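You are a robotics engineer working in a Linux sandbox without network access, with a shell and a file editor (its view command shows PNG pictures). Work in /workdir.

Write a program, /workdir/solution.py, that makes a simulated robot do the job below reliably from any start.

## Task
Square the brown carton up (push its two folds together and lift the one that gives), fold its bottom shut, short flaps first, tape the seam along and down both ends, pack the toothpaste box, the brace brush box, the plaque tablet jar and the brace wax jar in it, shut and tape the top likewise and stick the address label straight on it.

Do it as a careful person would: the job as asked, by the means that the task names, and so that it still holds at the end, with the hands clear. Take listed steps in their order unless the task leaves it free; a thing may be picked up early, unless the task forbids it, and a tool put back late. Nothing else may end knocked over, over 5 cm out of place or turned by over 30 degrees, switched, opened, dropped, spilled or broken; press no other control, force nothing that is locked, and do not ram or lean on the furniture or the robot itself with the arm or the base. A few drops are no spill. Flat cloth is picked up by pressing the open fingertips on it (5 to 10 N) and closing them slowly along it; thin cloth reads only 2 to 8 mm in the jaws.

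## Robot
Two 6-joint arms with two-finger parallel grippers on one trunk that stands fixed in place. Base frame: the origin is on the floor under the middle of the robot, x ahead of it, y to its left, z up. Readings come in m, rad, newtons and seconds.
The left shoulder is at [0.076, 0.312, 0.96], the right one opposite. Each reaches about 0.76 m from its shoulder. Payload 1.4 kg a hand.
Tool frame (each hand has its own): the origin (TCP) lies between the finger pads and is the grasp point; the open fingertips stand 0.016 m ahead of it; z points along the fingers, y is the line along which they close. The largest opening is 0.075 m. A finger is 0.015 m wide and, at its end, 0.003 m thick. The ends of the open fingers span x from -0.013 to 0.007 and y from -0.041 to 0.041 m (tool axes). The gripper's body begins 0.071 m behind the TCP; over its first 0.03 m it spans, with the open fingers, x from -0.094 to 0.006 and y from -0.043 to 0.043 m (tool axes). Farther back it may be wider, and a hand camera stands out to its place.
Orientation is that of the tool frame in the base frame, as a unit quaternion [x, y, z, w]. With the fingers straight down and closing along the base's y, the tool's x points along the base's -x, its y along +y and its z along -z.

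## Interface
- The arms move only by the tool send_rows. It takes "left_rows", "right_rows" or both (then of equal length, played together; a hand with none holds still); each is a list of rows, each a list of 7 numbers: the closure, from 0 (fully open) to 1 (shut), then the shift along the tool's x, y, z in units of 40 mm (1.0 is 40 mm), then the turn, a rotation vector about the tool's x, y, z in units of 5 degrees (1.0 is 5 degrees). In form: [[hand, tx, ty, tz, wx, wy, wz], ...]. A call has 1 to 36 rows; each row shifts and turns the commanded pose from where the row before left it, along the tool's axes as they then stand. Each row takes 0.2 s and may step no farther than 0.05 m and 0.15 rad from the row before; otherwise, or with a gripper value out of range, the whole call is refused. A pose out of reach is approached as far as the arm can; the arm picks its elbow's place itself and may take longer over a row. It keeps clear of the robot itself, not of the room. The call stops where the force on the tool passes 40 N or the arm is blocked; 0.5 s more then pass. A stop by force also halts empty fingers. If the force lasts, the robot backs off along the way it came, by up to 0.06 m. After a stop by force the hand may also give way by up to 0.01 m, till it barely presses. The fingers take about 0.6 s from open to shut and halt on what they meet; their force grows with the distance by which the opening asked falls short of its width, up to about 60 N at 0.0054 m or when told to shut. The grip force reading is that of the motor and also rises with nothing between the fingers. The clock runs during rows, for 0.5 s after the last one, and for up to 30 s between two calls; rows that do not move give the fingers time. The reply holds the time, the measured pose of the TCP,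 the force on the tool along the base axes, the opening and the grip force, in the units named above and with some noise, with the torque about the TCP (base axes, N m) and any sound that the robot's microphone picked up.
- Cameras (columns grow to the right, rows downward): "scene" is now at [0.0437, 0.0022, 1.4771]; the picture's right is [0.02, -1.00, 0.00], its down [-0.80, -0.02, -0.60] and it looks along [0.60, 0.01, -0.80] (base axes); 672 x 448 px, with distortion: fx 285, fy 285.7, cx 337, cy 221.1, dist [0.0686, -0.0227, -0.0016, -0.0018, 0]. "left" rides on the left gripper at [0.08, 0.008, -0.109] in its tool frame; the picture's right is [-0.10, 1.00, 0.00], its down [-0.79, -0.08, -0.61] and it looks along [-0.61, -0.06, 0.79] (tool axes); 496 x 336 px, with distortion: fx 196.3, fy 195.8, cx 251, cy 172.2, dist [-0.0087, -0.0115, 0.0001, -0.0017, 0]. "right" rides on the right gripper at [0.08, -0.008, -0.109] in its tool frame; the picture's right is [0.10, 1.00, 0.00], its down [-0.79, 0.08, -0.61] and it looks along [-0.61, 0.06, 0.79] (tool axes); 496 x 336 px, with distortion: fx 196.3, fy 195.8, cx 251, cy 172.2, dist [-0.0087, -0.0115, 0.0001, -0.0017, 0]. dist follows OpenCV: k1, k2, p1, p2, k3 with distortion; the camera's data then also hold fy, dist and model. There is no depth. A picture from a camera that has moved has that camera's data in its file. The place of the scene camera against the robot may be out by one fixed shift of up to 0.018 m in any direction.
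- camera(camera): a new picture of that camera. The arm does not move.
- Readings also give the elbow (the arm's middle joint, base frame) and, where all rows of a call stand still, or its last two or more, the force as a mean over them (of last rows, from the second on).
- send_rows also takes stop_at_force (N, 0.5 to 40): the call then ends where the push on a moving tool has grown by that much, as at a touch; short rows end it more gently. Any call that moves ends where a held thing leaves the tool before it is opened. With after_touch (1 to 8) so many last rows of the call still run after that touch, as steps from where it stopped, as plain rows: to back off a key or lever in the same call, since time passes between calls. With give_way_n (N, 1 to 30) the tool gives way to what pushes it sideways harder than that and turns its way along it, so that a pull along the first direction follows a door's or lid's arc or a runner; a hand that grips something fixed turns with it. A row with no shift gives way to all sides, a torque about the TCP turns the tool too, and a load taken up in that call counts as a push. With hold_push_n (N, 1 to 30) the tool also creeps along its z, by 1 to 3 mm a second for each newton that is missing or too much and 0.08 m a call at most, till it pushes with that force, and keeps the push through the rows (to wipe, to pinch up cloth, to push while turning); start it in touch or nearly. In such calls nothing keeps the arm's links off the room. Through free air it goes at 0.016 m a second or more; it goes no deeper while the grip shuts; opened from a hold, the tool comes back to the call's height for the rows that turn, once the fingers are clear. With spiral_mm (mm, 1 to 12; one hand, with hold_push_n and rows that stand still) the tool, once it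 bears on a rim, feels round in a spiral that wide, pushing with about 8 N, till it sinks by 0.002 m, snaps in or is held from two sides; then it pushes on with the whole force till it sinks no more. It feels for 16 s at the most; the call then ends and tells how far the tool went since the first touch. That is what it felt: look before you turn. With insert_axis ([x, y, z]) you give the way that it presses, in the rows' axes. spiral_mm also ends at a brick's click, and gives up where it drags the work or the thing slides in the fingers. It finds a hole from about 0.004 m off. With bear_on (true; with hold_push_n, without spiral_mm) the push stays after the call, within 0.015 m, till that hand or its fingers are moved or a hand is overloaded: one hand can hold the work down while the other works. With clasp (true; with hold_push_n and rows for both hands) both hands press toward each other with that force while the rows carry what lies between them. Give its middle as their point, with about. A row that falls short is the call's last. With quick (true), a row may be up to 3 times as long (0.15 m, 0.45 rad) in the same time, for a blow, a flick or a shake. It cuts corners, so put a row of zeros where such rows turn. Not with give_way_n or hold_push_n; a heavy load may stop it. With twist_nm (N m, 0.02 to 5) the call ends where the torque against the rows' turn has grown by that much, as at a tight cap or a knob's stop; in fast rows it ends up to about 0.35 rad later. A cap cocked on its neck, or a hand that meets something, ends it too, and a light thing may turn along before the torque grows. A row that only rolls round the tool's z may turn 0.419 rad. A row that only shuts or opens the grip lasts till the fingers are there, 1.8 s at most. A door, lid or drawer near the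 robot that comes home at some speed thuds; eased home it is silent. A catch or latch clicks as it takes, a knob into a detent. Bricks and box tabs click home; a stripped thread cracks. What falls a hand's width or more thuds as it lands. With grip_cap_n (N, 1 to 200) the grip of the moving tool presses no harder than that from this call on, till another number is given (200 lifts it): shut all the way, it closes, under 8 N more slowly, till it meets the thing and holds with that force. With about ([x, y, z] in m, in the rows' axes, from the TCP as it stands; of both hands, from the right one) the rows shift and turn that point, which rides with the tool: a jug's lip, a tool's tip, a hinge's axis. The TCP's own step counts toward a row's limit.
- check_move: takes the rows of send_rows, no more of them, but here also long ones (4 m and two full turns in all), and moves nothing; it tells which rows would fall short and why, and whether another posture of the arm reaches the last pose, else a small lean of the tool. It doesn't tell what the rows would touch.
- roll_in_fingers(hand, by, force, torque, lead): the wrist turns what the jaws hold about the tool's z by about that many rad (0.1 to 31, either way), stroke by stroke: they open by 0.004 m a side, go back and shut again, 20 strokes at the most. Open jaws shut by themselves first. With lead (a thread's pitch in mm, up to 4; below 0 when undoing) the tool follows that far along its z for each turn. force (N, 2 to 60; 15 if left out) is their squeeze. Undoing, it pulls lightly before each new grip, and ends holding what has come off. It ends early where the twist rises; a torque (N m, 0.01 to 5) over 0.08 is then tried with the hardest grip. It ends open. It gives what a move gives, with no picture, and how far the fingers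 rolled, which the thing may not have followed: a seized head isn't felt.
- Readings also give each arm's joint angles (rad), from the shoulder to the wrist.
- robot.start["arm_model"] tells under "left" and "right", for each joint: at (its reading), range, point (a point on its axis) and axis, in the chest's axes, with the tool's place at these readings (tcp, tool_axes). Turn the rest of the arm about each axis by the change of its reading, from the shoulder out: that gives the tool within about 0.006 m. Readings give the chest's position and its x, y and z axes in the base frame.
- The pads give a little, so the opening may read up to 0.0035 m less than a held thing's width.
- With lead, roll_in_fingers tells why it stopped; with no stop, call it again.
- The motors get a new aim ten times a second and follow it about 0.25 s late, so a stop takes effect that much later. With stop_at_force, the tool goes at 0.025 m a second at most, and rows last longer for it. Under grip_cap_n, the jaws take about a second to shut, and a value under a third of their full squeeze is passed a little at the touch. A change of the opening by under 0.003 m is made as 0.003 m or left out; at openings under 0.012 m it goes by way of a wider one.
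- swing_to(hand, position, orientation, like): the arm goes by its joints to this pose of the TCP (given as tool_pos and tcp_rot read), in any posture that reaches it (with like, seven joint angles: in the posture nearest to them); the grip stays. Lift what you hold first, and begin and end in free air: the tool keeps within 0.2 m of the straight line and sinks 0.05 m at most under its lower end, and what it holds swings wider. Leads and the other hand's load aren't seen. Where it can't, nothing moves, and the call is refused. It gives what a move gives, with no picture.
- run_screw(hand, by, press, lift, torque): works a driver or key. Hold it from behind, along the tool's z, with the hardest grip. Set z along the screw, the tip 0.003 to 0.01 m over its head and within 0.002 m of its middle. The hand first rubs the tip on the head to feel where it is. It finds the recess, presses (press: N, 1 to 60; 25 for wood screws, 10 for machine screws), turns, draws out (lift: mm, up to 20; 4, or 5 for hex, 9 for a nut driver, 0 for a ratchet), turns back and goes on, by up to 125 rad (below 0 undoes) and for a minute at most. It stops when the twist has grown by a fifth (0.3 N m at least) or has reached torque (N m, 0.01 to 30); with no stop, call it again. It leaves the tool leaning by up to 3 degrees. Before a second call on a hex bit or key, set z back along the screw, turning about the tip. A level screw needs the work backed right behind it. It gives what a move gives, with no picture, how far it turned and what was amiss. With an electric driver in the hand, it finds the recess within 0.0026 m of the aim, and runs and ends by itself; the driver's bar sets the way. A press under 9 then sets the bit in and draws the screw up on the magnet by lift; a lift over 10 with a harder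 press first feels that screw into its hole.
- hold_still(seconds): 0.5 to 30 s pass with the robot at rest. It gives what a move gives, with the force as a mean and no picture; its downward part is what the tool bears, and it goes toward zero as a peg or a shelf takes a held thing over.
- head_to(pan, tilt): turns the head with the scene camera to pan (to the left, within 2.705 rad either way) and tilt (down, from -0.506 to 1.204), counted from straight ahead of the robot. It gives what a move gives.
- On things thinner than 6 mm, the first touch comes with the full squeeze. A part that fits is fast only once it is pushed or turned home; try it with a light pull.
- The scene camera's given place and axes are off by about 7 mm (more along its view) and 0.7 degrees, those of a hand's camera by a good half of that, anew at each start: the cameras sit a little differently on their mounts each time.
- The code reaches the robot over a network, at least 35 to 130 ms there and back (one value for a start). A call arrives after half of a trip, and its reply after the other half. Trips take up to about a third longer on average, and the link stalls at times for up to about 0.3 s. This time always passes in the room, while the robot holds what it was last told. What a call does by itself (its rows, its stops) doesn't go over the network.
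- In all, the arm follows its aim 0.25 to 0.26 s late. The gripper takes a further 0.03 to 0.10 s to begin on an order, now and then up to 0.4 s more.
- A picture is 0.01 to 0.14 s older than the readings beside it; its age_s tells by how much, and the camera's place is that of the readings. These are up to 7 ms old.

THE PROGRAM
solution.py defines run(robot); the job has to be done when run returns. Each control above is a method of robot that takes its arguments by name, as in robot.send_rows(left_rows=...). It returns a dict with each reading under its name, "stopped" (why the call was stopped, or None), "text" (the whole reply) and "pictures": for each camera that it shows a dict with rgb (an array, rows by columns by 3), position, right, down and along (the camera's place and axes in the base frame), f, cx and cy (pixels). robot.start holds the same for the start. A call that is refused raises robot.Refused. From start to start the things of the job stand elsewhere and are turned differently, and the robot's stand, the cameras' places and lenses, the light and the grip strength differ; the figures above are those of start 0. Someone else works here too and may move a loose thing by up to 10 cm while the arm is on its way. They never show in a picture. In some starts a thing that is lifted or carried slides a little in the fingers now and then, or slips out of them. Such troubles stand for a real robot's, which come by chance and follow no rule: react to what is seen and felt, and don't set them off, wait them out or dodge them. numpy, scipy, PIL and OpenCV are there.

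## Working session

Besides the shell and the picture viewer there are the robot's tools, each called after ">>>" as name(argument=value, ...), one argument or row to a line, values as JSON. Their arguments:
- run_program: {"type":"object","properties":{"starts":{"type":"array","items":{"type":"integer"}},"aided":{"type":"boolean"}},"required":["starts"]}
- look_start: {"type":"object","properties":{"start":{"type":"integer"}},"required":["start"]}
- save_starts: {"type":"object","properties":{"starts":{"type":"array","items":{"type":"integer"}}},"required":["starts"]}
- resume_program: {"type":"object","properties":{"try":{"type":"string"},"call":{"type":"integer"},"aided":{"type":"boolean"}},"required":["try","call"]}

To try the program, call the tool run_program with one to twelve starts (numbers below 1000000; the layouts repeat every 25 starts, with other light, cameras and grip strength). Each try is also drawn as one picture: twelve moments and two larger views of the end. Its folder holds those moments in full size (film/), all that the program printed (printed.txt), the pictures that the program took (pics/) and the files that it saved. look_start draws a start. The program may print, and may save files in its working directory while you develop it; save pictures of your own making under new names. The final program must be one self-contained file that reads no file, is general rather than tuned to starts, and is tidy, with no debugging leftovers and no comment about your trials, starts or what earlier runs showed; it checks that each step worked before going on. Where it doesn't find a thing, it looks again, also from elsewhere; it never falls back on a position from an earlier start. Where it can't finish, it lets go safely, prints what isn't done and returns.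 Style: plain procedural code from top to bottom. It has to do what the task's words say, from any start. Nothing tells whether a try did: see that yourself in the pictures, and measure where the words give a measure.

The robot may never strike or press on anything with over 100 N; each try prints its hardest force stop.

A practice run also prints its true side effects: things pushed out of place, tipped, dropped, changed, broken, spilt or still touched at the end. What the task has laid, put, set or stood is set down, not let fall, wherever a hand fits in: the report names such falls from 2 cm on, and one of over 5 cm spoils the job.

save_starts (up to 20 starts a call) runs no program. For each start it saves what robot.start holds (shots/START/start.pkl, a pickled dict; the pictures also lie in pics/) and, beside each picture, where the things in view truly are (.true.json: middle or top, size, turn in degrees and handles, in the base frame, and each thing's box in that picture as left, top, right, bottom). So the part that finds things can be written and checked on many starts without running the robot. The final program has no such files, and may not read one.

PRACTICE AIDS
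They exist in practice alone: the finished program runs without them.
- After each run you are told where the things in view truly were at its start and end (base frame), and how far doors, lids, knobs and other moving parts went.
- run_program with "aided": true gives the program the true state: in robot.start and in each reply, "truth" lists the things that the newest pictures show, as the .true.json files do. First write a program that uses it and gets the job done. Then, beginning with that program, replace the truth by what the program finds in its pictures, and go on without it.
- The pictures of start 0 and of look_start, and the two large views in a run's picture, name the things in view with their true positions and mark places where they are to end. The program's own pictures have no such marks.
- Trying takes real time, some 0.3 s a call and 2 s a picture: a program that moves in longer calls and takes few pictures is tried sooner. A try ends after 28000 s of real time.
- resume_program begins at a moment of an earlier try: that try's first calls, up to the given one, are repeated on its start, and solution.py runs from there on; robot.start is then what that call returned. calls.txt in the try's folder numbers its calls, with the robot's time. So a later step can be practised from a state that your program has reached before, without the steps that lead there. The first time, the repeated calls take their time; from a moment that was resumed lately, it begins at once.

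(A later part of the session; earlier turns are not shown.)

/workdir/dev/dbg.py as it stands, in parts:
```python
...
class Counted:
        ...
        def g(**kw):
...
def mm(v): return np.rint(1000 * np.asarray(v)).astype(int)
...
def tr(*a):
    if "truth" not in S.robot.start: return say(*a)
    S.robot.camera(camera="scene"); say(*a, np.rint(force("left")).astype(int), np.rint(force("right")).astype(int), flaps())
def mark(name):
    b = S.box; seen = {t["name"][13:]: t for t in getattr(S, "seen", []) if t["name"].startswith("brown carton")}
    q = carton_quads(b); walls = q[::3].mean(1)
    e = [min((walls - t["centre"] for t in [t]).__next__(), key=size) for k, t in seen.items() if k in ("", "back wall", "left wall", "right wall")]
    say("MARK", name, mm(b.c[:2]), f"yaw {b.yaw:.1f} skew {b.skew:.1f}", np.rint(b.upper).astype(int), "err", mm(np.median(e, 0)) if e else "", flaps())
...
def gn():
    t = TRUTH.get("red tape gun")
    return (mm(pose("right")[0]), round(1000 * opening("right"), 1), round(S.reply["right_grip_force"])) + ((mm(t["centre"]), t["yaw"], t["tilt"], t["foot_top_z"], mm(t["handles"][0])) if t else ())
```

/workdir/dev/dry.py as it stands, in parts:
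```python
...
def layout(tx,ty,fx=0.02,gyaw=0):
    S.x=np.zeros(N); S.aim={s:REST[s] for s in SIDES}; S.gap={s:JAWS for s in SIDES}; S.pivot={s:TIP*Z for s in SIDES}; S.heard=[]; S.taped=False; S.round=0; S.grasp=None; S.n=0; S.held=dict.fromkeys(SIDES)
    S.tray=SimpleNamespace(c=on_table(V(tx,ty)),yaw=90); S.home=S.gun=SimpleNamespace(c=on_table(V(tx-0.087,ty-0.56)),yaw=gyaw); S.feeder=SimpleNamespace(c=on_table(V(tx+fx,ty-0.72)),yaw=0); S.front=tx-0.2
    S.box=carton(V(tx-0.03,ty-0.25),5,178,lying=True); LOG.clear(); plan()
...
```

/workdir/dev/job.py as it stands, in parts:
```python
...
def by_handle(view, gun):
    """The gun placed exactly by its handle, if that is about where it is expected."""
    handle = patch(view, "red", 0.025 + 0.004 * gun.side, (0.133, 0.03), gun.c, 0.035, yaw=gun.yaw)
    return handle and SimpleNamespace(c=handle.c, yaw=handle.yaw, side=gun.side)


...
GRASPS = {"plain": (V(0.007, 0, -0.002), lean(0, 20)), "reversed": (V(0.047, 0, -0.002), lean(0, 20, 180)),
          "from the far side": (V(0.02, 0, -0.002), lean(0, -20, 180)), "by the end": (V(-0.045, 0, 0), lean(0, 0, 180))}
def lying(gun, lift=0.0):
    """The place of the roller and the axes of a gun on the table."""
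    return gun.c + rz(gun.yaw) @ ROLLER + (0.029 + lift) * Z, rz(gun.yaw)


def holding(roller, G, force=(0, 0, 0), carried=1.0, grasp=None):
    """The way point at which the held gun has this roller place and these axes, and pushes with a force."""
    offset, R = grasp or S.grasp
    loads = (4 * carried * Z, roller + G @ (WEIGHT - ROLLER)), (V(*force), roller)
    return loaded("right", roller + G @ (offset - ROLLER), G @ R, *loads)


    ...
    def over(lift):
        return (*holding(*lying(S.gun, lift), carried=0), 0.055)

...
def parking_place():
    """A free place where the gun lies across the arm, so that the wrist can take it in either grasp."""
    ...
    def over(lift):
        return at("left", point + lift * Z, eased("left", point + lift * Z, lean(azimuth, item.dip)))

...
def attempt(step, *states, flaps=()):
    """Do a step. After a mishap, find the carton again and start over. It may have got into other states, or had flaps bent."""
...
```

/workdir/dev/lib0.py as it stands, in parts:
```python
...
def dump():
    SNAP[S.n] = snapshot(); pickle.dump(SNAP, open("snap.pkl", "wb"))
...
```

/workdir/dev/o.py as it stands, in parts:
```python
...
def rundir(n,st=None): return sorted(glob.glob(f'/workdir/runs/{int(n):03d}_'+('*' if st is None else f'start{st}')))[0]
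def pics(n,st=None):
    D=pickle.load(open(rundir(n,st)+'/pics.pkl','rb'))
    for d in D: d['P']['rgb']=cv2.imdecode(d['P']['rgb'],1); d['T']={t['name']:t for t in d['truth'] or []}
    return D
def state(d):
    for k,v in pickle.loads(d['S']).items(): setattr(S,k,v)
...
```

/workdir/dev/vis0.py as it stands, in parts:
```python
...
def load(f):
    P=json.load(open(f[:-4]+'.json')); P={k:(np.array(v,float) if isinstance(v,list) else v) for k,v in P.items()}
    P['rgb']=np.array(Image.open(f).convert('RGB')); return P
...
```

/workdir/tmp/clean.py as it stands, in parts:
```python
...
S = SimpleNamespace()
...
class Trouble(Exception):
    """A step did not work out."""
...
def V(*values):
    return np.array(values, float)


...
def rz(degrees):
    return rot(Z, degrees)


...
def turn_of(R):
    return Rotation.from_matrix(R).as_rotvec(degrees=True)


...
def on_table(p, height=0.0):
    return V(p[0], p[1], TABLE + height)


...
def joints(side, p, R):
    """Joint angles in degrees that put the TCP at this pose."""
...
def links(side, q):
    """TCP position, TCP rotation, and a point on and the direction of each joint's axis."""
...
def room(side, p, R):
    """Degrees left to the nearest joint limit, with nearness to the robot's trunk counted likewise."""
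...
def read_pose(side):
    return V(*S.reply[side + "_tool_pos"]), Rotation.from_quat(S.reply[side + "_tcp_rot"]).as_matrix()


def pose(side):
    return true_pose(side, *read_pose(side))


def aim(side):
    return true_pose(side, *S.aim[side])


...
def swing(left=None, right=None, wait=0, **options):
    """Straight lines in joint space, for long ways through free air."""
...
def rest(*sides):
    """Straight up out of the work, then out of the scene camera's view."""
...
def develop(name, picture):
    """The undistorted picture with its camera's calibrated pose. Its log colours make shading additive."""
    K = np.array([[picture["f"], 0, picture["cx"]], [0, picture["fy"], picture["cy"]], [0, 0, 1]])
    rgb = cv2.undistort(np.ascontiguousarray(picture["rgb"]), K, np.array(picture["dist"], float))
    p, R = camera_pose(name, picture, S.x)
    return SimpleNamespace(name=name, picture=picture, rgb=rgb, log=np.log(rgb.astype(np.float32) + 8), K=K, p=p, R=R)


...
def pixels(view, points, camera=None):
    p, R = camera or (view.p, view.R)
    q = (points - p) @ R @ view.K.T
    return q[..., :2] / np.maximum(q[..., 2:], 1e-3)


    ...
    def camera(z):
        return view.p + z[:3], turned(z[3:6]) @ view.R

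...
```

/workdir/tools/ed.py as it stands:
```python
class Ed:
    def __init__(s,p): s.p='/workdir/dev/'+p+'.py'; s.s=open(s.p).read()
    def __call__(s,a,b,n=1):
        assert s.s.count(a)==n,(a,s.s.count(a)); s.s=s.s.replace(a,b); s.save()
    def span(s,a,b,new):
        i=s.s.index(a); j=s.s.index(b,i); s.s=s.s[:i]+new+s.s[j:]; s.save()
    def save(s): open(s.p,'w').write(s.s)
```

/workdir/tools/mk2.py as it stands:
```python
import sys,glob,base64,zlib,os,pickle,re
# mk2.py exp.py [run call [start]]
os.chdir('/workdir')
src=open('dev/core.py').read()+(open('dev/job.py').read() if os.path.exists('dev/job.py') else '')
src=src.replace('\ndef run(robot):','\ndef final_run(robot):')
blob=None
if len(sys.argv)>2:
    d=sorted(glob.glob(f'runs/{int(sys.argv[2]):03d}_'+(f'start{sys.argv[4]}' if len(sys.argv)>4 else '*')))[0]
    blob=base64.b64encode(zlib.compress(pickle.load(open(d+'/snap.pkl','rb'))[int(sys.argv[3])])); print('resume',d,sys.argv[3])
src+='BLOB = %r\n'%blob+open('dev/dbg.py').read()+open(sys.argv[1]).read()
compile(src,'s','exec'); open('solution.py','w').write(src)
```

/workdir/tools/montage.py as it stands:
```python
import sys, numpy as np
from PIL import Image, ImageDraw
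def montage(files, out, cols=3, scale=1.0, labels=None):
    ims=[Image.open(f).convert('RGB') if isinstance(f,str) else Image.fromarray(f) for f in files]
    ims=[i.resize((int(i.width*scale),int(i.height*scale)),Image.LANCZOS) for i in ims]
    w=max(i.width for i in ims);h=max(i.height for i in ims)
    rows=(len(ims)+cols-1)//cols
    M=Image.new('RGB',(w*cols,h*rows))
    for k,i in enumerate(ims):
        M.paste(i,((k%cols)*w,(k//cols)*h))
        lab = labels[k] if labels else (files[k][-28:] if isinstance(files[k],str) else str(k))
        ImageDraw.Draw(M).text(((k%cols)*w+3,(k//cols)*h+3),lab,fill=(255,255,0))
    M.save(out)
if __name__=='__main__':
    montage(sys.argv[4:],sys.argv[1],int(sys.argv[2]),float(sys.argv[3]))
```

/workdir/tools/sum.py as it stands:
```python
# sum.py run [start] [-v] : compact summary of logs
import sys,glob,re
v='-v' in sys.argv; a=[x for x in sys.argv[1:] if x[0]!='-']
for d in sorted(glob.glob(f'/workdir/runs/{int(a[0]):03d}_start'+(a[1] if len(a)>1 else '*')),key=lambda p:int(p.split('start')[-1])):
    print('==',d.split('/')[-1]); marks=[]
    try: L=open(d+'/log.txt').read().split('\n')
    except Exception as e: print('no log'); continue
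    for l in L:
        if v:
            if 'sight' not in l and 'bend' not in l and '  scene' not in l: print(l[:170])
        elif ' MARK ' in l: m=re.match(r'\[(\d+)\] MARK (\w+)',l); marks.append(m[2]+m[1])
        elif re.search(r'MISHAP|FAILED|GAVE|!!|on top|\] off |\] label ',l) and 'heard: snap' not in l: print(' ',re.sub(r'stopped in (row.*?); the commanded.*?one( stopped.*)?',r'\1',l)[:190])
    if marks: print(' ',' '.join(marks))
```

View /workdir/runs/104_start16/film.png

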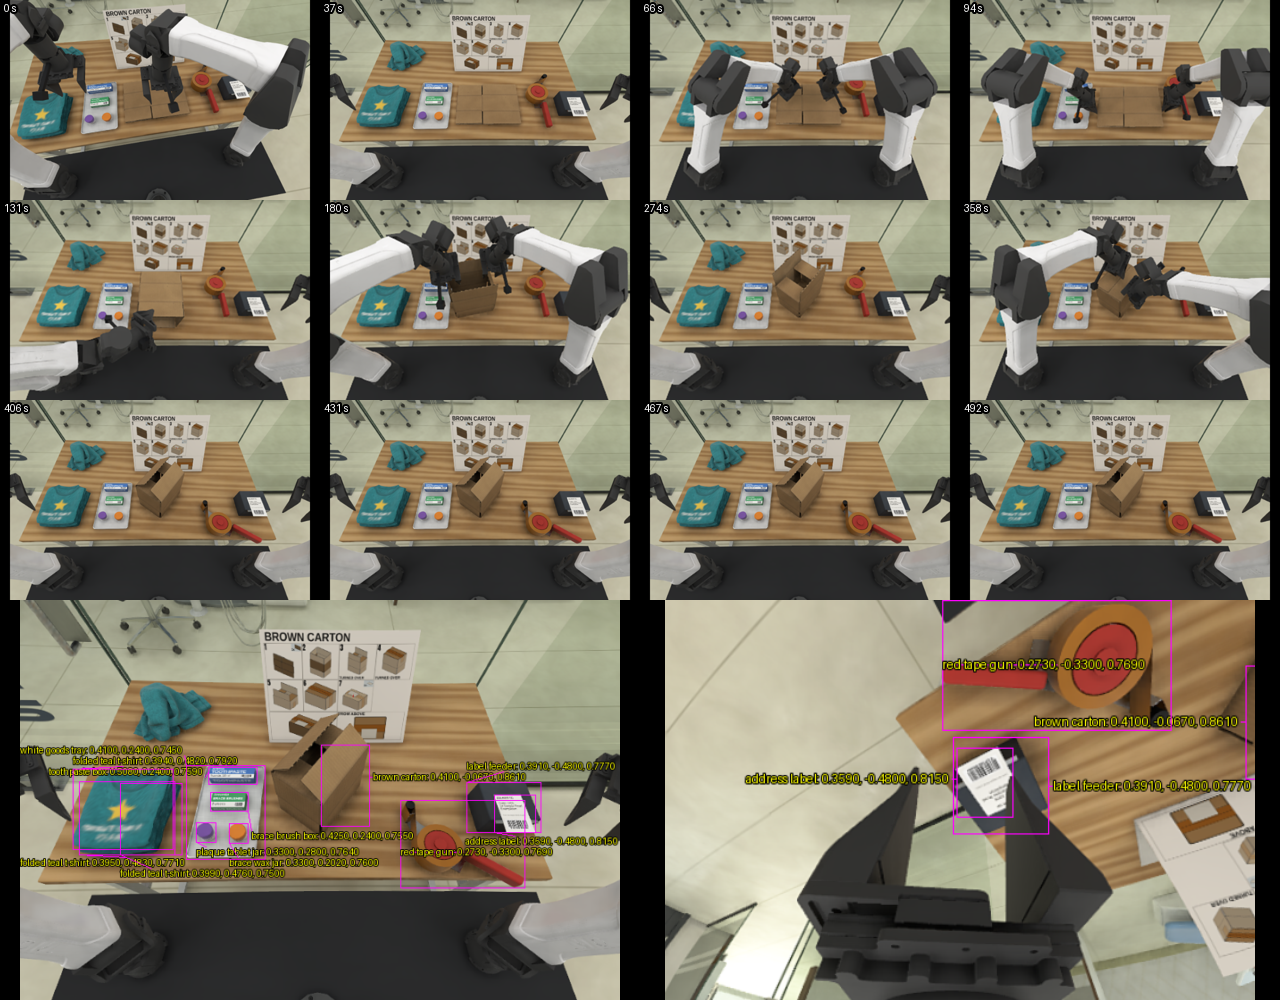

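```bash
cd /workdir && cat > tmp/t2.py <<'E'
exec(open('/workdir/dev/o.py').read())
say=lambda *a: None
ims=[];L=[]
for st in (16,19,1):
  D=pics(104,st)
  for i,d in enumerate(D):
    state(d)
    if d['name']=='right' and getattr(S,'grasp',None) is not None and abs(pose('right')[0][2]-0.867)<0.015 and len([l for l in L if l.startswith(f'{st}:')])<3:
        v=develop(d['name'],d['P']); g=by_handle(v,S.gun)
        print(st,d['n'],mm(S.gun.c),round(S.gun.yaw),g and (mm(g.c),round(g.yaw)),mm(S.grasp[0]))
        im=v.rgb.copy()
        for x in (-0.066,0.066):
            u=pixels(v,(S.gun.c+rz(S.gun.yaw)@V(x,0,0.029))[None])[0]; cv2.circle(im,tuple(np.rint(u).astype(int)),4,(0,255,0),1)
        ims.append(cv2.resize(im,(400,271))); L.append(f'{st}:{d["n"]}')
montage(ims,'/workdir/tmp/m.png',3,1,L)
sn=pickle.load(open(rundir(104,16)+'/snap.pkl','rb'))
for n in (188,189,204,205):
    d=pickle.loads(sn[n]); S.reply=d['reply']; p,R=read_pose('right'); q=joints('right',p,R); print(n,mm(p),np.rint(q),mm(links('right',q)[2][2:5]).tolist(), mm(p+R@V(0.088,0,-0.118)),S.reply['right_elbow'])
E
python3 tmp/t2.py
```

```text
16 22 [ 340 -340  740] 0 (array([ 353, -342,  740]), 0) [ 7  0 -2]
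16 172 [ 398 -344  740] 3 (array([ 411, -344,  740]), 0) [ 7  0 -2]
16 186 [ 241 -415  740] 57 (array([ 238, -414,  740]), 56) [47  0 -2]
19 22 [ 310 -361  740] 0 (array([ 319, -363,  740]), -1) [ 7  0 -2]
19 174 [ 397 -359  740] 0 (array([ 407, -363,  740]), -1) [ 7  0 -2]
19 188 [ 256 -458  740] 53 (array([ 253, -460,  740]), 49) [47  0 -2]
1 22 [ 375 -312  740] 3 (array([ 386, -319,  740]), 2) [ 7  0 -2]
1 182 [ 398 -317  740] 1 (array([ 410, -322,  740]), 0) [ 7  0 -2]
1 196 [ 306 -448  740] 60 (array([ 302, -452,  740]), 57) [47  0 -2]
188 [ 261 -371  840] [-45.   3. 142.  41.  72.  78.] [[83, -323, 1224], [217, -457, 1058], [212, -452, 984]] [ 290 -336  980] [0.0829, -0.3231, 1.2241]
189 [ 261 -371  840] [-45.   3. 142.  41.  72.  78.] [[83, -323, 1224], [217, -457, 1058], [212, -452, 984]] [ 290 -336  980] [0.0829, -0.3231, 1.2241]
204 [ 261 -370  839] [-45.   3. 142.  40.  72.  79.] [[83, -323, 1224], [217, -457, 1056], [212, -452, 983]] [ 290 -335  979] [0.0829, -0.3231, 1.2239]
205 [ 261 -370  839] [-45.   3. 142.  40.  72.  79.] [[83, -323, 1224], [217, -457, 1056], [212, -452, 983]] [ 290 -335  979] [0.0829, -0.3231, 1.2239]
```

View /workdir/tmp/m.png

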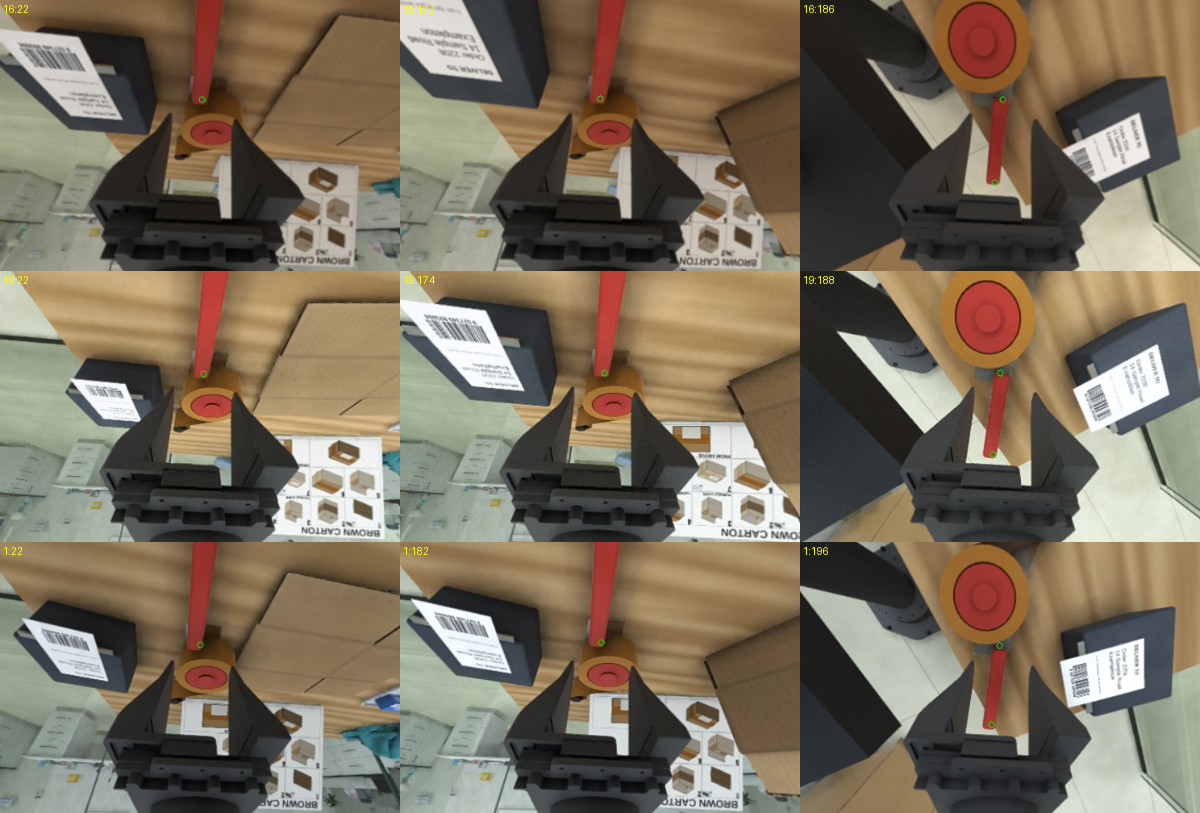

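```bash
cd /workdir && cat > dev/eg.py <<'E'
def main():
    rest(); out=[]; rng=np.random.default_rng(0)
    for way in ("reversed", "plain"):
        g0=SimpleNamespace(c=on_table(V(0.32,-0.42)),yaw=55)
        swing(right=holding(*lying(g0,0.2),carried=0,grasp=GRASPS[way]))
        p,R=S.aim["right"]
        for k in range(110):
            g=SimpleNamespace(c=on_table(V(rng.uniform(0.2,0.29),rng.uniform(-0.52,-0.3))),yaw=rng.uniform(35,80))
            q,Q=holding(*lying(g,rng.uniform(-0.005,0.12)),carried=0,grasp=GRASPS[way])
            row=[0.27,*(R.T@(q-p)/0.04),*(turn_of(R.T@Q)/5)]
            r=S.robot.check_move(right_rows=[[float(v) for v in row]])
            out.append((way,q,Q,r["text"]))
    pickle.dump(out,open("probe.pkl","wb"))
    rest()
E
python3 tools/mk2.py dev/eg.py
```

```text
(no output)
```

>>> run_program(
  starts=[16],
  aided=true,
)

```text
start 16: the program ran to its end; ended at 36 s after 224 calls; force stops 0; side effects: none; picture: runs/105_start16/film.png
truly, at the start (base frame, m): brown carton middle [0.415, 0.02, 0.742], turned -90.0 degrees; toothpaste box middle [0.508, 0.24, 0.759], turned -90.0 degrees; brown carton inside top [0.37, 0.02, 0.813], turned -90.0 degrees; brace brush box middle [0.425, 0.24, 0.755], turned -90.0 degrees; plaque tablet jar middle [0.33, 0.28, 0.764], turned -90.0 degrees; brace wax jar middle [0.33, 0.202, 0.76], turned -90.0 degrees; address label middle [0.359, -0.48, 0.815], turned -90.0 degrees; brown carton back bottom flap middle [0.329, -0.12, 0.751], turned to 0.0 degrees (shut 90.0, open 0.0); white goods tray middle [0.41, 0.24, 0.745], turned -90.0 degrees; brown carton front bottom flap middle [0.329, 0.02, 0.742], turned to 0.0 degrees (shut 90.0, open 0.0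); brown carton left bottom flap middle [0.333, 0.05, 0.748], turned to 0.0 degrees (shut 90.0, open 0.0); brown carton back wall middle [0.415, -0.12, 0.751], turned to 178.0 degrees (shut 90.0, open 0.0); brown carton left wall middle [0.415, 0.05, 0.748], turned to 2.0 degrees (shut 90.0, open 0.0); folded teal t-shirt middle [0.394, 0.482, 0.792], turned -90.0 degrees; folded teal t-shirt middle [0.395, 0.483, 0.771], turned -89.0 degrees; folded teal t-shirt middle [0.399, 0.476, 0.75], turned -91.0 degrees
truly, at the end (base frame, m): brown carton middle [0.415, 0.02, 0.742], turned -90.0 degrees; toothpaste box middle [0.508, 0.24, 0.759], turned -90.0 degrees; brown carton inside top [0.37, 0.02, 0.813], turned -90.0 degrees; brace brush box middle [0.425, 0.24, 0.755], turned -90.0 degrees; plaque tablet jar middle [0.33, 0.28, 0.764], turned -90.0 degrees; brace wax jar middle [0.33, 0.202, 0.76], turned -90.0 degrees; address label middle [0.359, -0.48, 0.815], turned -90.0 degrees; folded teal t-shirt middle [0.394, 0.482, 0.792], turned -90.0 degrees; label feeder middle [0.391, -0.48, 0.777], turned -90.0 degrees; folded teal t-shirt middle [0.395, 0.483, 0.771], turned -89.0 degrees; folded teal t-shirt middle [0.399, 0.476, 0.75], turned -91.0 degrees; red tape gun middle [0.425, -0.33, 0.769], turned 0.0 degrees; white goods tray middle [0.41, 0.24, 0.745], turned -90.0 degrees; brown carton right bottom flap middle [0.333, -0.15, 0.744], turned to -0.0 degrees (shut 90.0, open 0.0); brown carton back bottom flap middle [0.329, -0.12, 0.751], turned to 0.0 degrees (shut 90.0, open 0.0); brown carton right wall middle [0.415, -0.15, 0.744], turned to 2.0 degrees (shut 90.0, open 0.0)
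truly, parts that move: brown carton back bottom flap turns from 90 (shut) to 0 (open) degrees: 0 at the start, 0 to 0 on the way, 0 at the end; brown carton front bottom flap turns from 90 (shut) to 0 (open) degrees: 0 at the start, 0 to 0 on the way, 0 at the end; brown carton left bottom flap turns from 90 (shut) to 0 (open) degrees: 0 at the start, 0 to 0 on the way, 0 at the end; brown carton back wall turns from 90 (shut) to 0 (open) degrees: 178 at the start, 178 to 178 on the way, 178 at the end; brown carton left wall turns from 90 (shut) to 0 (open) degrees: 2 at the start, 2 to 2 on the way, 2 at the end; brown carton back top flap turns from 90 (shut) to 0 (open) degrees: 0 at the start, 0 to 0 on the way, 0 at the end; brown carton right bottom flap turns from 90 (shut) to 0 (open) degrees: -0 at the start, -0 to -0 on the way, -0 at the end; brown carton right wall turns from 90 (shut) to 0 (open) degrees: 2 at the start, 2 to 2 on the way, 2 at the end
```

```bash
cd /workdir && python3 - <<'E'
import pickle,collections,re
o=pickle.load(open('runs/105_start16/probe.pkl','rb'))
c=collections.Counter((w,re.sub(r'[\d.]+','#',t)[:230]) for w,q,Q,t in o)
for k,v in c.most_common(): print(v,k)
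E
```

```text
88 ('reversed', 'every row is in reach')
87 ('plain', 'every row is in reach')
15 ('reversed', "right hand would fall short: row # (row #: the arm would meet the robot's body; short by # m and # rad; no clear posture reaches the last pose from here; it does with the tool turned by [#, #, #] rad about the base axes)")
10 ('plain', "right hand would fall short: row # (row #: the arm would meet the robot's body; short by # m and # rad; no clear posture reaches the last pose from here; it does with the tool turned by [-#, #, #] rad about the base axes)")
6 ('plain', 'right hand would fall short: row # (row #: joint # at its end (# is at the shoulder); short by # m and # rad; no clear posture reaches the last pose from here; it does with the tool turned by [-#, -#, -#] rad about the base axes)')
5 ('plain', 'right hand would fall short: row # (row #: joint # at its end (# is at the shoulder); short by # m and # rad; no clear posture reaches the last pose from here; it does with the tool turned by [-#, #, #] rad about the base axes)')
4 ('reversed', "right hand would fall short: row # (row #: the arm would meet the robot's body; short by # m and # rad; no clear posture reaches the last pose from here; it does with the tool turned by [-#, #, #] rad about the base axes)")
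2 ('reversed', "right hand would fall short: row # (row #: the arm would meet the robot's body; short by # m and # rad; no clear posture reaches the last pose from here)")
1 ('reversed', 'right hand would fall short: row # (row #: joint # at its end (# is at the shoulder); short by # m and # rad; no clear posture reaches the last pose from here; it does with the tool turned by [#, #, #] rad about the base axes)')
1 ('plain', "right hand would fall short: row # (row #: the arm would meet the robot's body; short by # m and # rad; no clear posture reaches the last pose from here)")
1 ('plain', "right hand would fall short: row # (row #: the arm would meet the robot's body; short by # m and # rad; no clear posture reaches the last pose from here; it does with the tool turned by [#, #, #] rad about the base axes)")
```

```bash
cd /workdir && cat > tmp/t3.py <<'E'
exec(open('/workdir/dev/o.py').read())
o=pickle.load(open('runs/105_start16/probe.pkl','rb'))
import matplotlib; matplotlib.use('Agg')
E
cat > tmp/t3.py <<'E'
exec(open('/workdir/dev/o.py').read())
o=[e for e in pickle.load(open('/workdir/runs/105_start16/probe.pkl','rb')) if 'joint' not in e[3] and e[0]=='reversed']
bad=np.array(['body' in e[3] for e in o])
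def pts(e,t): return e[1]+e[2]@t
best=[]
for tx in (-0.094,-0.07,-0.044,0):
 for ty in (-0.043,0,0.043):
  for tz in (-0.07,-0.1,-0.13,-0.166,-0.2):
    P=np.array([pts(e,V(tx,ty,tz)) for e in o])
    for x0 in np.arange(0.1,0.25,0.005):
      for z0 in np.arange(0.8,1.1,0.01):
        pred=(P[:,0]<x0)&(P[:,2]<z0); best.append(((pred!=bad).sum(),tx,ty,tz,round(x0,3),round(z0,2)))
best.sort(); print(bad.sum(),best[:8])
for e in sorted(o,key=lambda e:pts(e,V(-0.044,0,-0.166))[0])[:45]:
    q=joints('right',e[1],e[2]); m=re.search(r'short by ([\d.]+)',e[3])
    print(mm(pts(e,V(-0.094,0,-0.085))),mm(pts(e,V(-0.044,0,-0.166))),mm(links('right',q)[2][3]),np.rint(q).astype(int),round(room('right',e[1],e[2])),m and m[1])
E
python3 tmp/t3.py
```

```text
21 [(np.int64(7), -0.094, -0.043, -0.1, np.float64(0.165), np.float64(0.91)), (np.int64(7), -0.094, -0.043, -0.07, np.float64(0.17), np.float64(0.88)), (np.int64(7), -0.094, 0, -0.1, np.float64(0.195), np.float64(0.91)), (np.int64(7), -0.094, 0, -0.07, np.float64(0.2), np.float64(0.88)), (np.int64(7), -0.07, -0.043, -0.166, np.float64(0.165), np.float64(0.98)), (np.int64(7), -0.07, -0.043, -0.13, np.float64(0.175), np.float64(0.94)), (np.int64(7), -0.07, 0, -0.166, np.float64(0.195), np.float64(0.98)), (np.int64(7), -0.044, -0.043, -0.2, np.float64(0.175), np.float64(1.02))]
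[ 151 -405  859] [ 166 -392  952] [ 162 -389 1027] [-41 -10 164  23  70 101] 11 0.04
[ 159 -428  898] [ 172 -414  991] [ 173 -415 1065] [-45 -13 154  40  70  87] 21 None
[ 163 -392  850] [ 175 -377  944] [ 173 -376 1018] [-34  -7 165  21  70  94] 10 0.053
[ 164 -358  810] [ 179 -346  904] [ 166 -341  977] [-21   7 173 -10  73 121] -3 0.078
[ 168 -439  886] [ 180 -424  980] [ 183 -427 1054] [-46  -7 152  38  70  80] 23 0.008
[ 171 -421  813] [ 180 -404  906] [ 185 -409  981] [-41  13 161  11  71  75] 10 0.089
[ 171 -502  863] [ 181 -486  956] [ 187 -496 1030] [-57  10 142  36  72  63] 33 0.033
[ 173 -557  891] [ 181 -539  984] [ 188 -554 1056] [-63  15 128  50  74  50] 38 None
[ 174 -428  890] [ 181 -410  984] [ 188 -416 1057] [-42  -9 153  43  71  69] 22 0.012
[ 173 -578  834] [ 182 -561  927] [ 188 -575 1000] [-65  28 126  38  74  52] 20 None
[ 176 -421  849] [ 186 -405  942] [ 189 -408 1016] [-40   1 158  24  70  81] 17 0.052
[ 177 -518  879] [ 187 -501  972] [ 194 -512 1045] [-58  11 137  43  73  59] 38 None
[ 179 -401  933] [ 190 -385 1027] [ 190 -385 1101] [-33 -21 149  51  70  90] 26 None
[ 182 -379  913] [ 190 -361 1006] [ 190 -361 1080] [-25 -21 155  47  70  89] 20 None
[ 176 -421  927] [ 190 -408 1021] [ 188 -406 1095] [-40 -17 149  46  70  97] 21 None
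[ 184 -403  840] [ 190 -385  933] [ 196 -388 1007] [-33   3 160  22  71  76] 15 0.067
[ 187 -419  883] [ 191 -400  977] [ 200 -407 1050] [-37  -6 153  42  72  62] 22 0.022
[ 188 -399  929] [ 192 -380 1023] [ 200 -385 1096] [-31 -18 149  56  71  68] 26 None
[ 188 -546  830] [ 193 -527  923] [ 202 -544  995] [-60  25 132  37  77  41] 18 0.031
[ 181 -353  914] [ 194 -339 1007] [ 183 -336 1080] [-16 -26 157  39  72 118] 0 None
[ 183 -459  926] [ 195 -443 1019] [ 198 -447 1093] [-47  -8 142  50  70  78] 33 None
[ 180 -378  855] [ 196 -367  949] [ 184 -362 1022] [-26  -8 164  14  72 120] -2 0.03
[ 191 -432  932] [ 197 -414 1026] [ 204 -420 1099] [-40 -12 144  56  71  67] 31 None
[ 182 -521  882] [ 197 -509  975] [ 198 -511 1050] [-57  10 136  36  70  84] 34 None
[ 190 -419  900] [ 198 -401  994] [ 202 -404 1068] [-36 -10 151  43  70  79] 24 None
[ 194 -428  931] [ 199 -409 1024] [ 207 -416 1097] [-38 -12 144  56  72  64] 31 None
[ 186 -374  888] [ 199 -360  981] [ 190 -357 1055] [-23 -16 159  30  71 113] 5 0.004
[ 194 -375  870] [ 200 -356  963] [ 201 -357 1037] [-22  -9 159  31  70  87] 16 0.032
[ 195 -374  913] [ 200 -355 1006] [ 203 -357 1080] [-22 -18 153  47  70  83] 22 None
[ 191 -395  816] [ 205 -381  909] [ 198 -378  983] [-29  11 162   2  71 106] 12 0.031
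[ 201 -460  899] [ 205 -441  993] [ 215 -451 1065] [-44   0 143  48  73  56] 32 None
[ 192 -507  897] [ 206 -493  990] [ 208 -496 1064] [-53   6 136  40  70  81] 37 None
[ 191 -391  882] [ 206 -379  975] [ 197 -374 1049] [-28 -11 157  26  72 114] 4 0.005
[ 196 -484  932] [ 206 -468 1025] [ 211 -474 1099] [-49  -2 135  52  71  73] 36 None
[ 197 -489  824] [ 207 -472  917] [ 212 -479  991] [-50  19 144  23  71  70] 21 0.02
[ 199 -543  834] [ 207 -525  927] [ 215 -537 1000] [-57  24 132  35  73  56] 23 None
[ 193 -404  858] [ 208 -391  951] [ 201 -387 1025] [-32  -2 158  19  71 106] 12 0.014
[ 194 -562  920] [ 208 -549 1013] [ 211 -554 1087] [-59  13 122  49  70  78] 39 None
[ 201 -560  926] [ 210 -542 1019] [ 217 -554 1092] [-58  13 120  57  73  57] 31 None
[ 205 -535  838] [ 210 -516  931] [ 220 -530 1004] [-55  23 132  37  75  48] 25 None
[ 202 -369  863] [ 212 -353  956] [ 206 -351 1030] [-19  -6 160  22  71 104] 14 0.025
[ 202 -483  883] [ 213 -467  976] [ 216 -471 1050] [-48   6 141  37  70  78] 34 0.004
[ 200 -441  875] [ 214 -428  969] [ 211 -426 1043] [-40   0 149  28  70  97] 21 None
[ 200 -413  849] [ 215 -400  942] [ 208 -397 1016] [-33   3 156  15  71 107] 11 None
[ 210 -548  911] [ 215 -529 1004] [ 224 -543 1077] [-56  14 123  56  75  48] 32 None
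```

```bash
cd /workdir && python3 - <<'E'
import sys; sys.path.insert(0,'tools')
from ed import Ed
e=Ed('core')
e('''    camera, forearm = p + R @ V(0.088, 0, -0.118), links(side, q)[2][3]
    trunk = min(max(camera[0] - 0.18, camera[2] - 0.88), max(forearm[0] - 0.21, forearm[2] - 0.92),
                max(forearm[0] - 0.17, forearm[2] - 0.96))
''','''    camera, back, forearm = p + R @ V(0.088, 0, -0.118), p + R @ V(-0.094, 0, -0.085), links(side, q)[2][3]
    parts = (camera, 0.18, 0.88), (back, 0.205, 0.9), (forearm, 0.21, 0.92), (forearm, 0.17, 0.96)
    trunk = min(max(point[0] - ahead, point[2] - above) for point, ahead, above in parts)
''')
e=Ed('job')
e('''    def over(lift):
        return (*holding(*lying(S.gun, lift), carried=0), 0.055)

    S.grasp = GRASPS[way]
    for _ in range(4):
        swing(right=over(0.1), wait=1)
''','''    def over(lift, back=0.0):
        roller, G = lying(S.gun, lift)
        return (*holding(roller - back * G[:, 0], G, carried=0), 0.055)

    S.grasp = GRASPS[way]
    for _ in range(4):
        swing(right=over(0.1, 0.04 * (way == "plain")), wait=1)
''')
e('"plain": (V(0.007, 0, -0.002)','"plain": (V(0.018, 0, -0.002)')
e('''            return gun
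    raise Trouble("there is no room''','''            gun.merit = _; return gun
    raise Trouble("there is no room''')
E
cat > tmp/t3.py <<'E'
exec(open('/workdir/dev/o.py').read())
o=[e for e in pickle.load(open('/workdir/runs/105_start16/probe.pkl','rb')) if 'joint' not in e[3]]
print(sorted((round(room('right',e[1],e[2])),e[0][0],re.search(r'short by ([\d.]+)',e[3])[1]) for e in o if 'body' in e[3])[-8:])
exec(open('/workdir/dev/dry.py').read())
for tx,ty in ((.41,.24),(.41,.19),(.41,.29),(.46,.19),(.46,.24),(.51,.24),(.56,.34)):
    out=[]
    for fx in (-0.08,-0.05,-0.02,0.01,0.04):
        layout(tx,ty,fx); g=S.parking; out.append(f'{mm(g.c[:2])} {g.yaw:.0f} m{1000*g.merit:.0f}')
    print(tx,ty,' | '.join(out))
E
python3 tmp/t3.py; grep -h "label feeder middle" -o runs/*/printed.txt | head -1; python3 - <<'E'
import glob,json
seen={}
for f in sorted(glob.glob('/workdir/shots/*/*scene*.true.json')+glob.glob('/workdir/shots/*/pics/*scene*.true.json')):
    T=json.load(open(f)); T=T if isinstance(T,list) else T.get('things',T)
    d={t['name']:t for t in T}
    if 'label feeder' in d and 'white goods tray' in d:
        a,b=d['label feeder']['centre'],d['white goods tray']['centre']; seen[f.split('/')[3]]=(b[0],b[1],round(a[0]-b[0],3),round(a[1]-b[1],3))
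print(seen)
E
```

```text
[(-1, 'p', '0.006'), (1, 'p', '0.032'), (1, 'p', '0.035'), (5, 'p', '0.011'), (5, 'p', '0.017'), (5, 'p', '0.023'), (7, 'r', '0.017'), (22, 'p', '0.009')]
0.41 0.24 [ 490 -415] 88 m26 | [ 505 -400] 90 m21 | [ 250 -370] 56 m27 | [ 265 -385] 62 m34 | [ 265 -430] 53 m35
0.41 0.19 [ 490 -445] 84 m24 | [ 505 -445] 85 m14 | [ 265 -400] 50 m29 | [ 265 -430] 53 m34 | [ 265 -460] 47 m35
0.41 0.29 [ 490 -370] 85 m30 | [ 505 -385] 92 m24 | [ 250 -325] 60 m16 | [ 250 -370] 56 m30 | [ 265 -400] 59 m35
0.46 0.19 [ 535 -400] 82 m23 | [ 280 -400] 43 m27 | [ 295 -415] 50 m31 | [ 295 -460] 51 m35 | [ 310 -475] 50 m35
0.46 0.24 [ 535 -385] 84 m28 | [ 550 -355] 88 m17 | [ 295 -370] 50 m27 | [ 310 -415] 60 m34 | [ 310 -445] 55 m35
0.51 0.24 [ 565 -325] 82 m15 | [ 340 -355] 56 m14 | [ 340 -385] 50 m24 | [ 355 -400] 57 m31 | [ 370 -430] 62 m35
0.56 0.34 [ 535 -505] 44 m-10 | [ 385 -325] 63 m-8 | [ 400 -325] 63 m7 | [ 415 -325] 63 m19 | [ 430 -385] 72 m29
{'1': (0.461, 0.251, 0.022, -0.73), '15': (0.51, 0.24, -0.047, -0.727), '6': (0.46, 0.29, 0.081, -0.724)}
```

>>> save_starts(
  starts=[0,1,2,3,4,5,6,7,8,9,10,11,12,13,14,15,16,17,18,19],
)

```text
shots/0: start.pkl, pics/000_scene.true.json, pics/000_right.true.json, pics/000_left.true.json
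shots/1: start.pkl, pics/000_scene.true.json, pics/000_right.true.json, pics/000_left.true.json
shots/2: start.pkl, pics/000_scene.true.json, pics/000_right.true.json, pics/000_left.true.json
shots/3: start.pkl, pics/000_scene.true.json, pics/000_right.true.json, pics/000_left.true.json
shots/4: start.pkl, pics/000_scene.true.json, pics/000_right.true.json, pics/000_left.true.json
shots/5: start.pkl, pics/000_scene.true.json, pics/000_right.true.json, pics/000_left.true.json
shots/6: start.pkl, pics/000_scene.true.json, pics/000_right.true.json, pics/000_left.true.json
shots/7: start.pkl, pics/000_scene.true.json, pics/000_right.true.json, pics/000_left.true.json
shots/8: start.pkl, pics/000_scene.true.json, pics/000_right.true.json, pics/000_left.true.json
shots/9: start.pkl, pics/000_scene.true.json, pics/000_right.true.json, pics/000_left.true.json
shots/10: start.pkl, pics/000_scene.true.json, pics/000_right.true.json, pics/000_left.true.json
shots/11: start.pkl, pics/000_scene.true.json, pics/000_right.true.json, pics/000_left.true.json
shots/12: start.pkl, pics/000_scene.true.json, pics/000_right.true.json, pics/000_left.true.json
shots/13: start.pkl, pics/000_scene.true.json, pics/000_right.true.json, pics/000_left.true.json
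shots/14: start.pkl, pics/000_scene.true.json, pics/000_right.true.json, pics/000_left.true.json
shots/15: start.pkl, pics/000_scene.true.json, pics/000_right.true.json, pics/000_left.true.json
shots/16: start.pkl, pics/000_scene.true.json, pics/000_right.true.json, pics/000_left.true.json
shots/17: start.pkl, pics/000_scene.true.json, pics/000_right.true.json, pics/000_left.true.json
shots/18: start.pkl, pics/000_scene.true.json, pics/000_right.true.json, pics/000_left.true.json
shots/19: start.pkl, pics/000_scene.true.json, pics/000_right.true.json, pics/000_left.true.json
```

```bash
cd /workdir && python3 - <<'E'
import glob,json
for s in range(20):
    d={}
    for f in glob.glob(f'/workdir/shots/{s}/**/*.true.json',recursive=True):
        T=json.load(open(f)); T=T if isinstance(T,list) else T.get('things',T)
        d.update({t['name']:t for t in T})
    g=lambda n:(d[n]['centre'][:2],d[n]['yaw']) if n in d else None
    print(s,g('white goods tray'),g('label feeder') or g('address label'),g('red tape gun'),g('brown carton'))
E
```

```text
0 None ([0.503, -0.472], -88.0) None ([0.487, 0.011], -85.0)
1 ([0.461, 0.251], -91.0) ([0.483, -0.479], -99.0) ([0.463, -0.299], 2.0) ([0.454, 0.01], -90.0)
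2 None ([0.426, -0.485], -94.0) None ([0.43, -0.012], -77.0)
3 None ([0.483, -0.469], -89.0) None ([0.452, 0.008], -101.0)
4 None ([0.514, -0.378], -86.0) ([0.573, -0.198], -5.0) None
5 None ([0.503, -0.472], -94.0) ([0.502, -0.303], -2.0) ([0.494, 0.009], -80.0)
6 ([0.46, 0.29], -90.0) ([0.541, -0.434], -87.0) ([0.473, -0.28], 4.0) None
7 None ([0.427, -0.38], -88.0) ([0.545, -0.209], 3.0) ([0.526, 0.094], -76.0)
8 ([0.51, 0.29], -90.0) ([0.531, -0.434], -83.0) None ([0.458, 0.038], -72.0)
9 ([0.41, 0.24], -90.0) ([0.422, -0.474], -89.0) None ([0.381, -0.007], -86.0)
10 None ([0.445, -0.432], -95.0) ([0.502, -0.26], 6.0) ([0.496, 0.056], -79.0)
11 None ([0.421, -0.47], -96.0) ([0.454, -0.288], 7.0) ([0.465, 0.02], -90.0)
12 None ([0.44, -0.469], -92.0) ([0.47, -0.32], -1.0) ([0.408, -0.007], -94.0)
13 None ([0.412, -0.482], -91.0) None ([0.471, -0.002], -81.0)
14 None ([0.507, -0.484], -94.0) None ([0.505, 0.009], -85.0)
15 ([0.51, 0.24], -90.0) ([0.463, -0.487], -92.0) ([0.518, -0.315], 4.0) ([0.515, 0.02], -90.0)
16 ([0.41, 0.24], -90.0) ([0.359, -0.48], -90.0) None ([0.415, 0.02], -90.0)
17 None ([0.396, -0.533], -81.0) None ([0.441, -0.041], -80.0)
18 None ([0.548, -0.487], -85.0) None ([0.508, 0.019], -91.0)
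19 None ([0.441, -0.492], -92.0) ([0.393, -0.344], -2.0) ([0.371, -0.003], -84.0)
```

```bash
cd /workdir && grep -h "park " runs/09[45]_start*/log.txt; cat > dev/eg.py <<'E'
def main():
    S.reply = S.robot.start
    real = S.front; S.front = 0.36
    S.parking = parking_place(); S.front = real; say("park", mm(S.parking.c), S.parking.yaw, S.parking.merit)
    attempt(tape, {"upper": V(50, 90, 50, 90)}, {"upper": V(90, 90, 90, 90)}); tr("taped", *gn()); mark("tape")
    attempt(park_gun)
    attempt(tumble, *[{"lying": lying, "lower": 90, "upper": np.zeros(4)} for lying in (True, False)]); S.round = 1; mark("tumble")
    attempt(put_gun_back); tr("home", *gn())
E
python3 tools/mk2.py dev/eg.py 104 169 16
```

```text
[220] park [ 385 -415  740] 48
[204] park [ 280 -445  740] 43
[224] park [ 535 -490  740] 45
[165] park [ 280 -445  740] 43
[209] park [ 370 -430  740] 62
[178] park [ 370 -430  740] 62
[179] park [ 520 -520  740] 41
resume runs/104_start16 169
```

>>> resume_program(
  try="runs/104_start16",
  call=169,
  aided=true,
)

```text
start 16: the program ran to its end; ended at 687 s after 157 calls; force stops 0; side effects: none; picture: runs/107_start16/film.png
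truly, at the start (base frame, m): brown carton middle [0.415, 0.02, 0.742], turned -90.0 degrees; toothpaste box middle [0.508, 0.24, 0.759], turned -90.0 degrees; brown carton inside top [0.37, 0.02, 0.813], turned -90.0 degrees; brace brush box middle [0.425, 0.24, 0.755], turned -90.0 degrees; plaque tablet jar middle [0.33, 0.28, 0.764], turned -90.0 degrees; brace wax jar middle [0.33, 0.202, 0.76], turned -90.0 degrees; address label middle [0.359, -0.48, 0.815], turned -90.0 degrees; brown carton back bottom flap middle [0.329, -0.12, 0.751], turned to 0.0 degrees (shut 90.0, open 0.0); white goods tray middle [0.41, 0.24, 0.745], turned -90.0 degrees; brown carton front bottom flap middle [0.329, 0.02, 0.742], turned to 0.0 degrees (shut 90.0, open 0.0); brown carton left bottom flap middle [0.333, 0.05, 0.748], turned to 0.0 degrees (shut 90.0, open 0.0); brown carton back wall middle [0.415, -0.12, 0.751], turned to 178.0 degrees (shut 90.0, open 0.0); brown carton left wall middle [0.415, 0.05, 0.748], turned to 2.0 degrees (shut 90.0, open 0.0); folded teal t-shirt middle [0.394, 0.482, 0.792], turned -90.0 degrees; folded teal t-shirt middle [0.395, 0.483, 0.771], turned -89.0 degrees; folded teal t-shirt middle [0.399, 0.476, 0.75], turned -91.0 degrees
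truly, at the end (base frame, m): brown carton middle [0.409, -0.009, 0.885], turned -87.0 degrees; toothpaste box middle [0.508, 0.24, 0.759], turned -90.0 degrees; brace brush box middle [0.425, 0.24, 0.755], turned -90.0 degrees; plaque tablet jar middle [0.33, 0.28, 0.764], turned -90.0 degrees; brace wax jar middle [0.33, 0.202, 0.76], turned -90.0 degrees; address label middle [0.359, -0.48, 0.815], turned -90.0 degrees; folded teal t-shirt middle [0.394, 0.482, 0.792], turned -90.0 degrees; folded teal t-shirt middle [0.395, 0.483, 0.771], turned -89.0 degrees; label feeder middle [0.391, -0.48, 0.777], turned -90.0 degrees; folded teal t-shirt middle [0.399, 0.476, 0.75], turned -91.0 degrees; red tape gun middle [0.426, -0.328, 0.769], turned -1.0 degrees; white goods tray middle [0.41, 0.24, 0.745], turned -90.0 degrees; brown carton right top flap middle [0.332, -0.119, 0.814], turned to 0.0 degrees (shut 90.0, open 0.0); brown carton left top flap middle [0.32, 0.085, 0.813], turned to 0.0 degrees (shut 90.0, open 0.0); brown carton right wall middle [0.415, -0.114, 0.813], turned to 87.2 degrees (shut 90.0, open 0.0); brown carton left wall middle [0.403, 0.089, 0.813], turned to 87.2 degrees (shut 90.0, open 0.0)
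truly, parts that move: brown carton back bottom flap turns from 90 (shut) to 0 (open) degrees: 0 at the start, -20.5 to 90.4 on the way, 90.3 at the end; brown carton front bottom flap turns from 90 (shut) to 0 (open) degrees: 0 at the start, -0.9 to 90.4 on the way, 90.3 at the end; brown carton left bottom flap turns from 90 (shut) to 0 (open) degrees: 0 at the start, 0 to 164.8 on the way, 90 at the end; brown carton back wall turns from 90 (shut) to 0 (open) degrees: 178 at the start, 45 to 178 on the way, 92.8 at the end; brown carton left wall turns from 90 (shut) to 0 (open) degrees: 2 at the start, 2 to 135 on the way, 87.2 at the end; brown carton left top flap turns from 90 (shut) to 0 (open) degrees: 0 at the start, 0 to 0 on the way, 0 at the end; brown carton front top flap turns from 90 (shut) to 0 (open) degrees: 0 at the start, -4.4 to 5 on the way, 0.2 at the end; brown carton back top flap turns from 90 (shut) to 0 (open) degrees: 0 at the start, -0.5 to 5.8 on the way, 1.2 at the end
```

```bash
cd /workdir && python3 tools/sum.py 106 -v | cut -c1-130 | head -50
```

```text
(no output)
```

```bash
cd /workdir && python3 tools/sum.py 107 -v | grep -i "park\|gun\|MARK\|!!\|MISH\|aligned\|taped\|home\|\] off" | cut -c1-150
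```

```text
[169] park [ 535 -340  740] 89.18644910629348 0.0029452242465731774
[170]   gun scene [ 402 -335] -6 1 2.25
[184]   gun scene [ 519 -326] 90 1 1.97
[195] MISHAP the carton has moved tape:1454 shut_long_flaps:1392
[214] MARK again [437  -1] yaw 48.6 skew 91.7 [49 89 54 91] err [1 1 0] LW=87 |[386 -55 861] -42 90
[215]   gun scene [ 528 -330] 93 1 1.97
[226]   aligned 0.94 -2 -0.8
[258] off [ -3 141 -48] rrrrrrrrrrrrrrrrs [ 0  0 20] [ 0 -2 -4] BBF=90 FBF=90 LBF=91 LW=87 RBF=91 |[384 -55 861] -42 90
[269] taped [ 240 -459 1002] 54.7 0 [ 516 -253  769] 88.0 0 [0.74, 0.798] [ 530 -348  769] [ 0 -1  0] [ 1 -2  1] LW=87 |[415 -54 861] -31 90
[269] MARK tape [452   8] yaw 59.0 skew 92.0 [90 90 90 90] err [-3  2  0] LW=87 |[415 -54 861] -31 90
[270]   gun scene [ 523 -326] 90 1 2.0
[310] MARK tumble [409 -13] yaw 3.8 skew 87.4 [-1  4  3  1] err [-1  3  0] LW=87 |[409  -9 885] -87 180
[311]   gun scene [ 528 -326] 93 1 1.94
[325]   gun scene [ 343 -335] -6 1 2.25
[326] home [ 238 -459 1002] 54.7 0 [ 426 -328  769] -1.0 0 [0.74, 0.798] [ 332 -344  769] [ 1  0 -1] [-1  1 -2] LW=87 |[409  -9 885] -87 180
```

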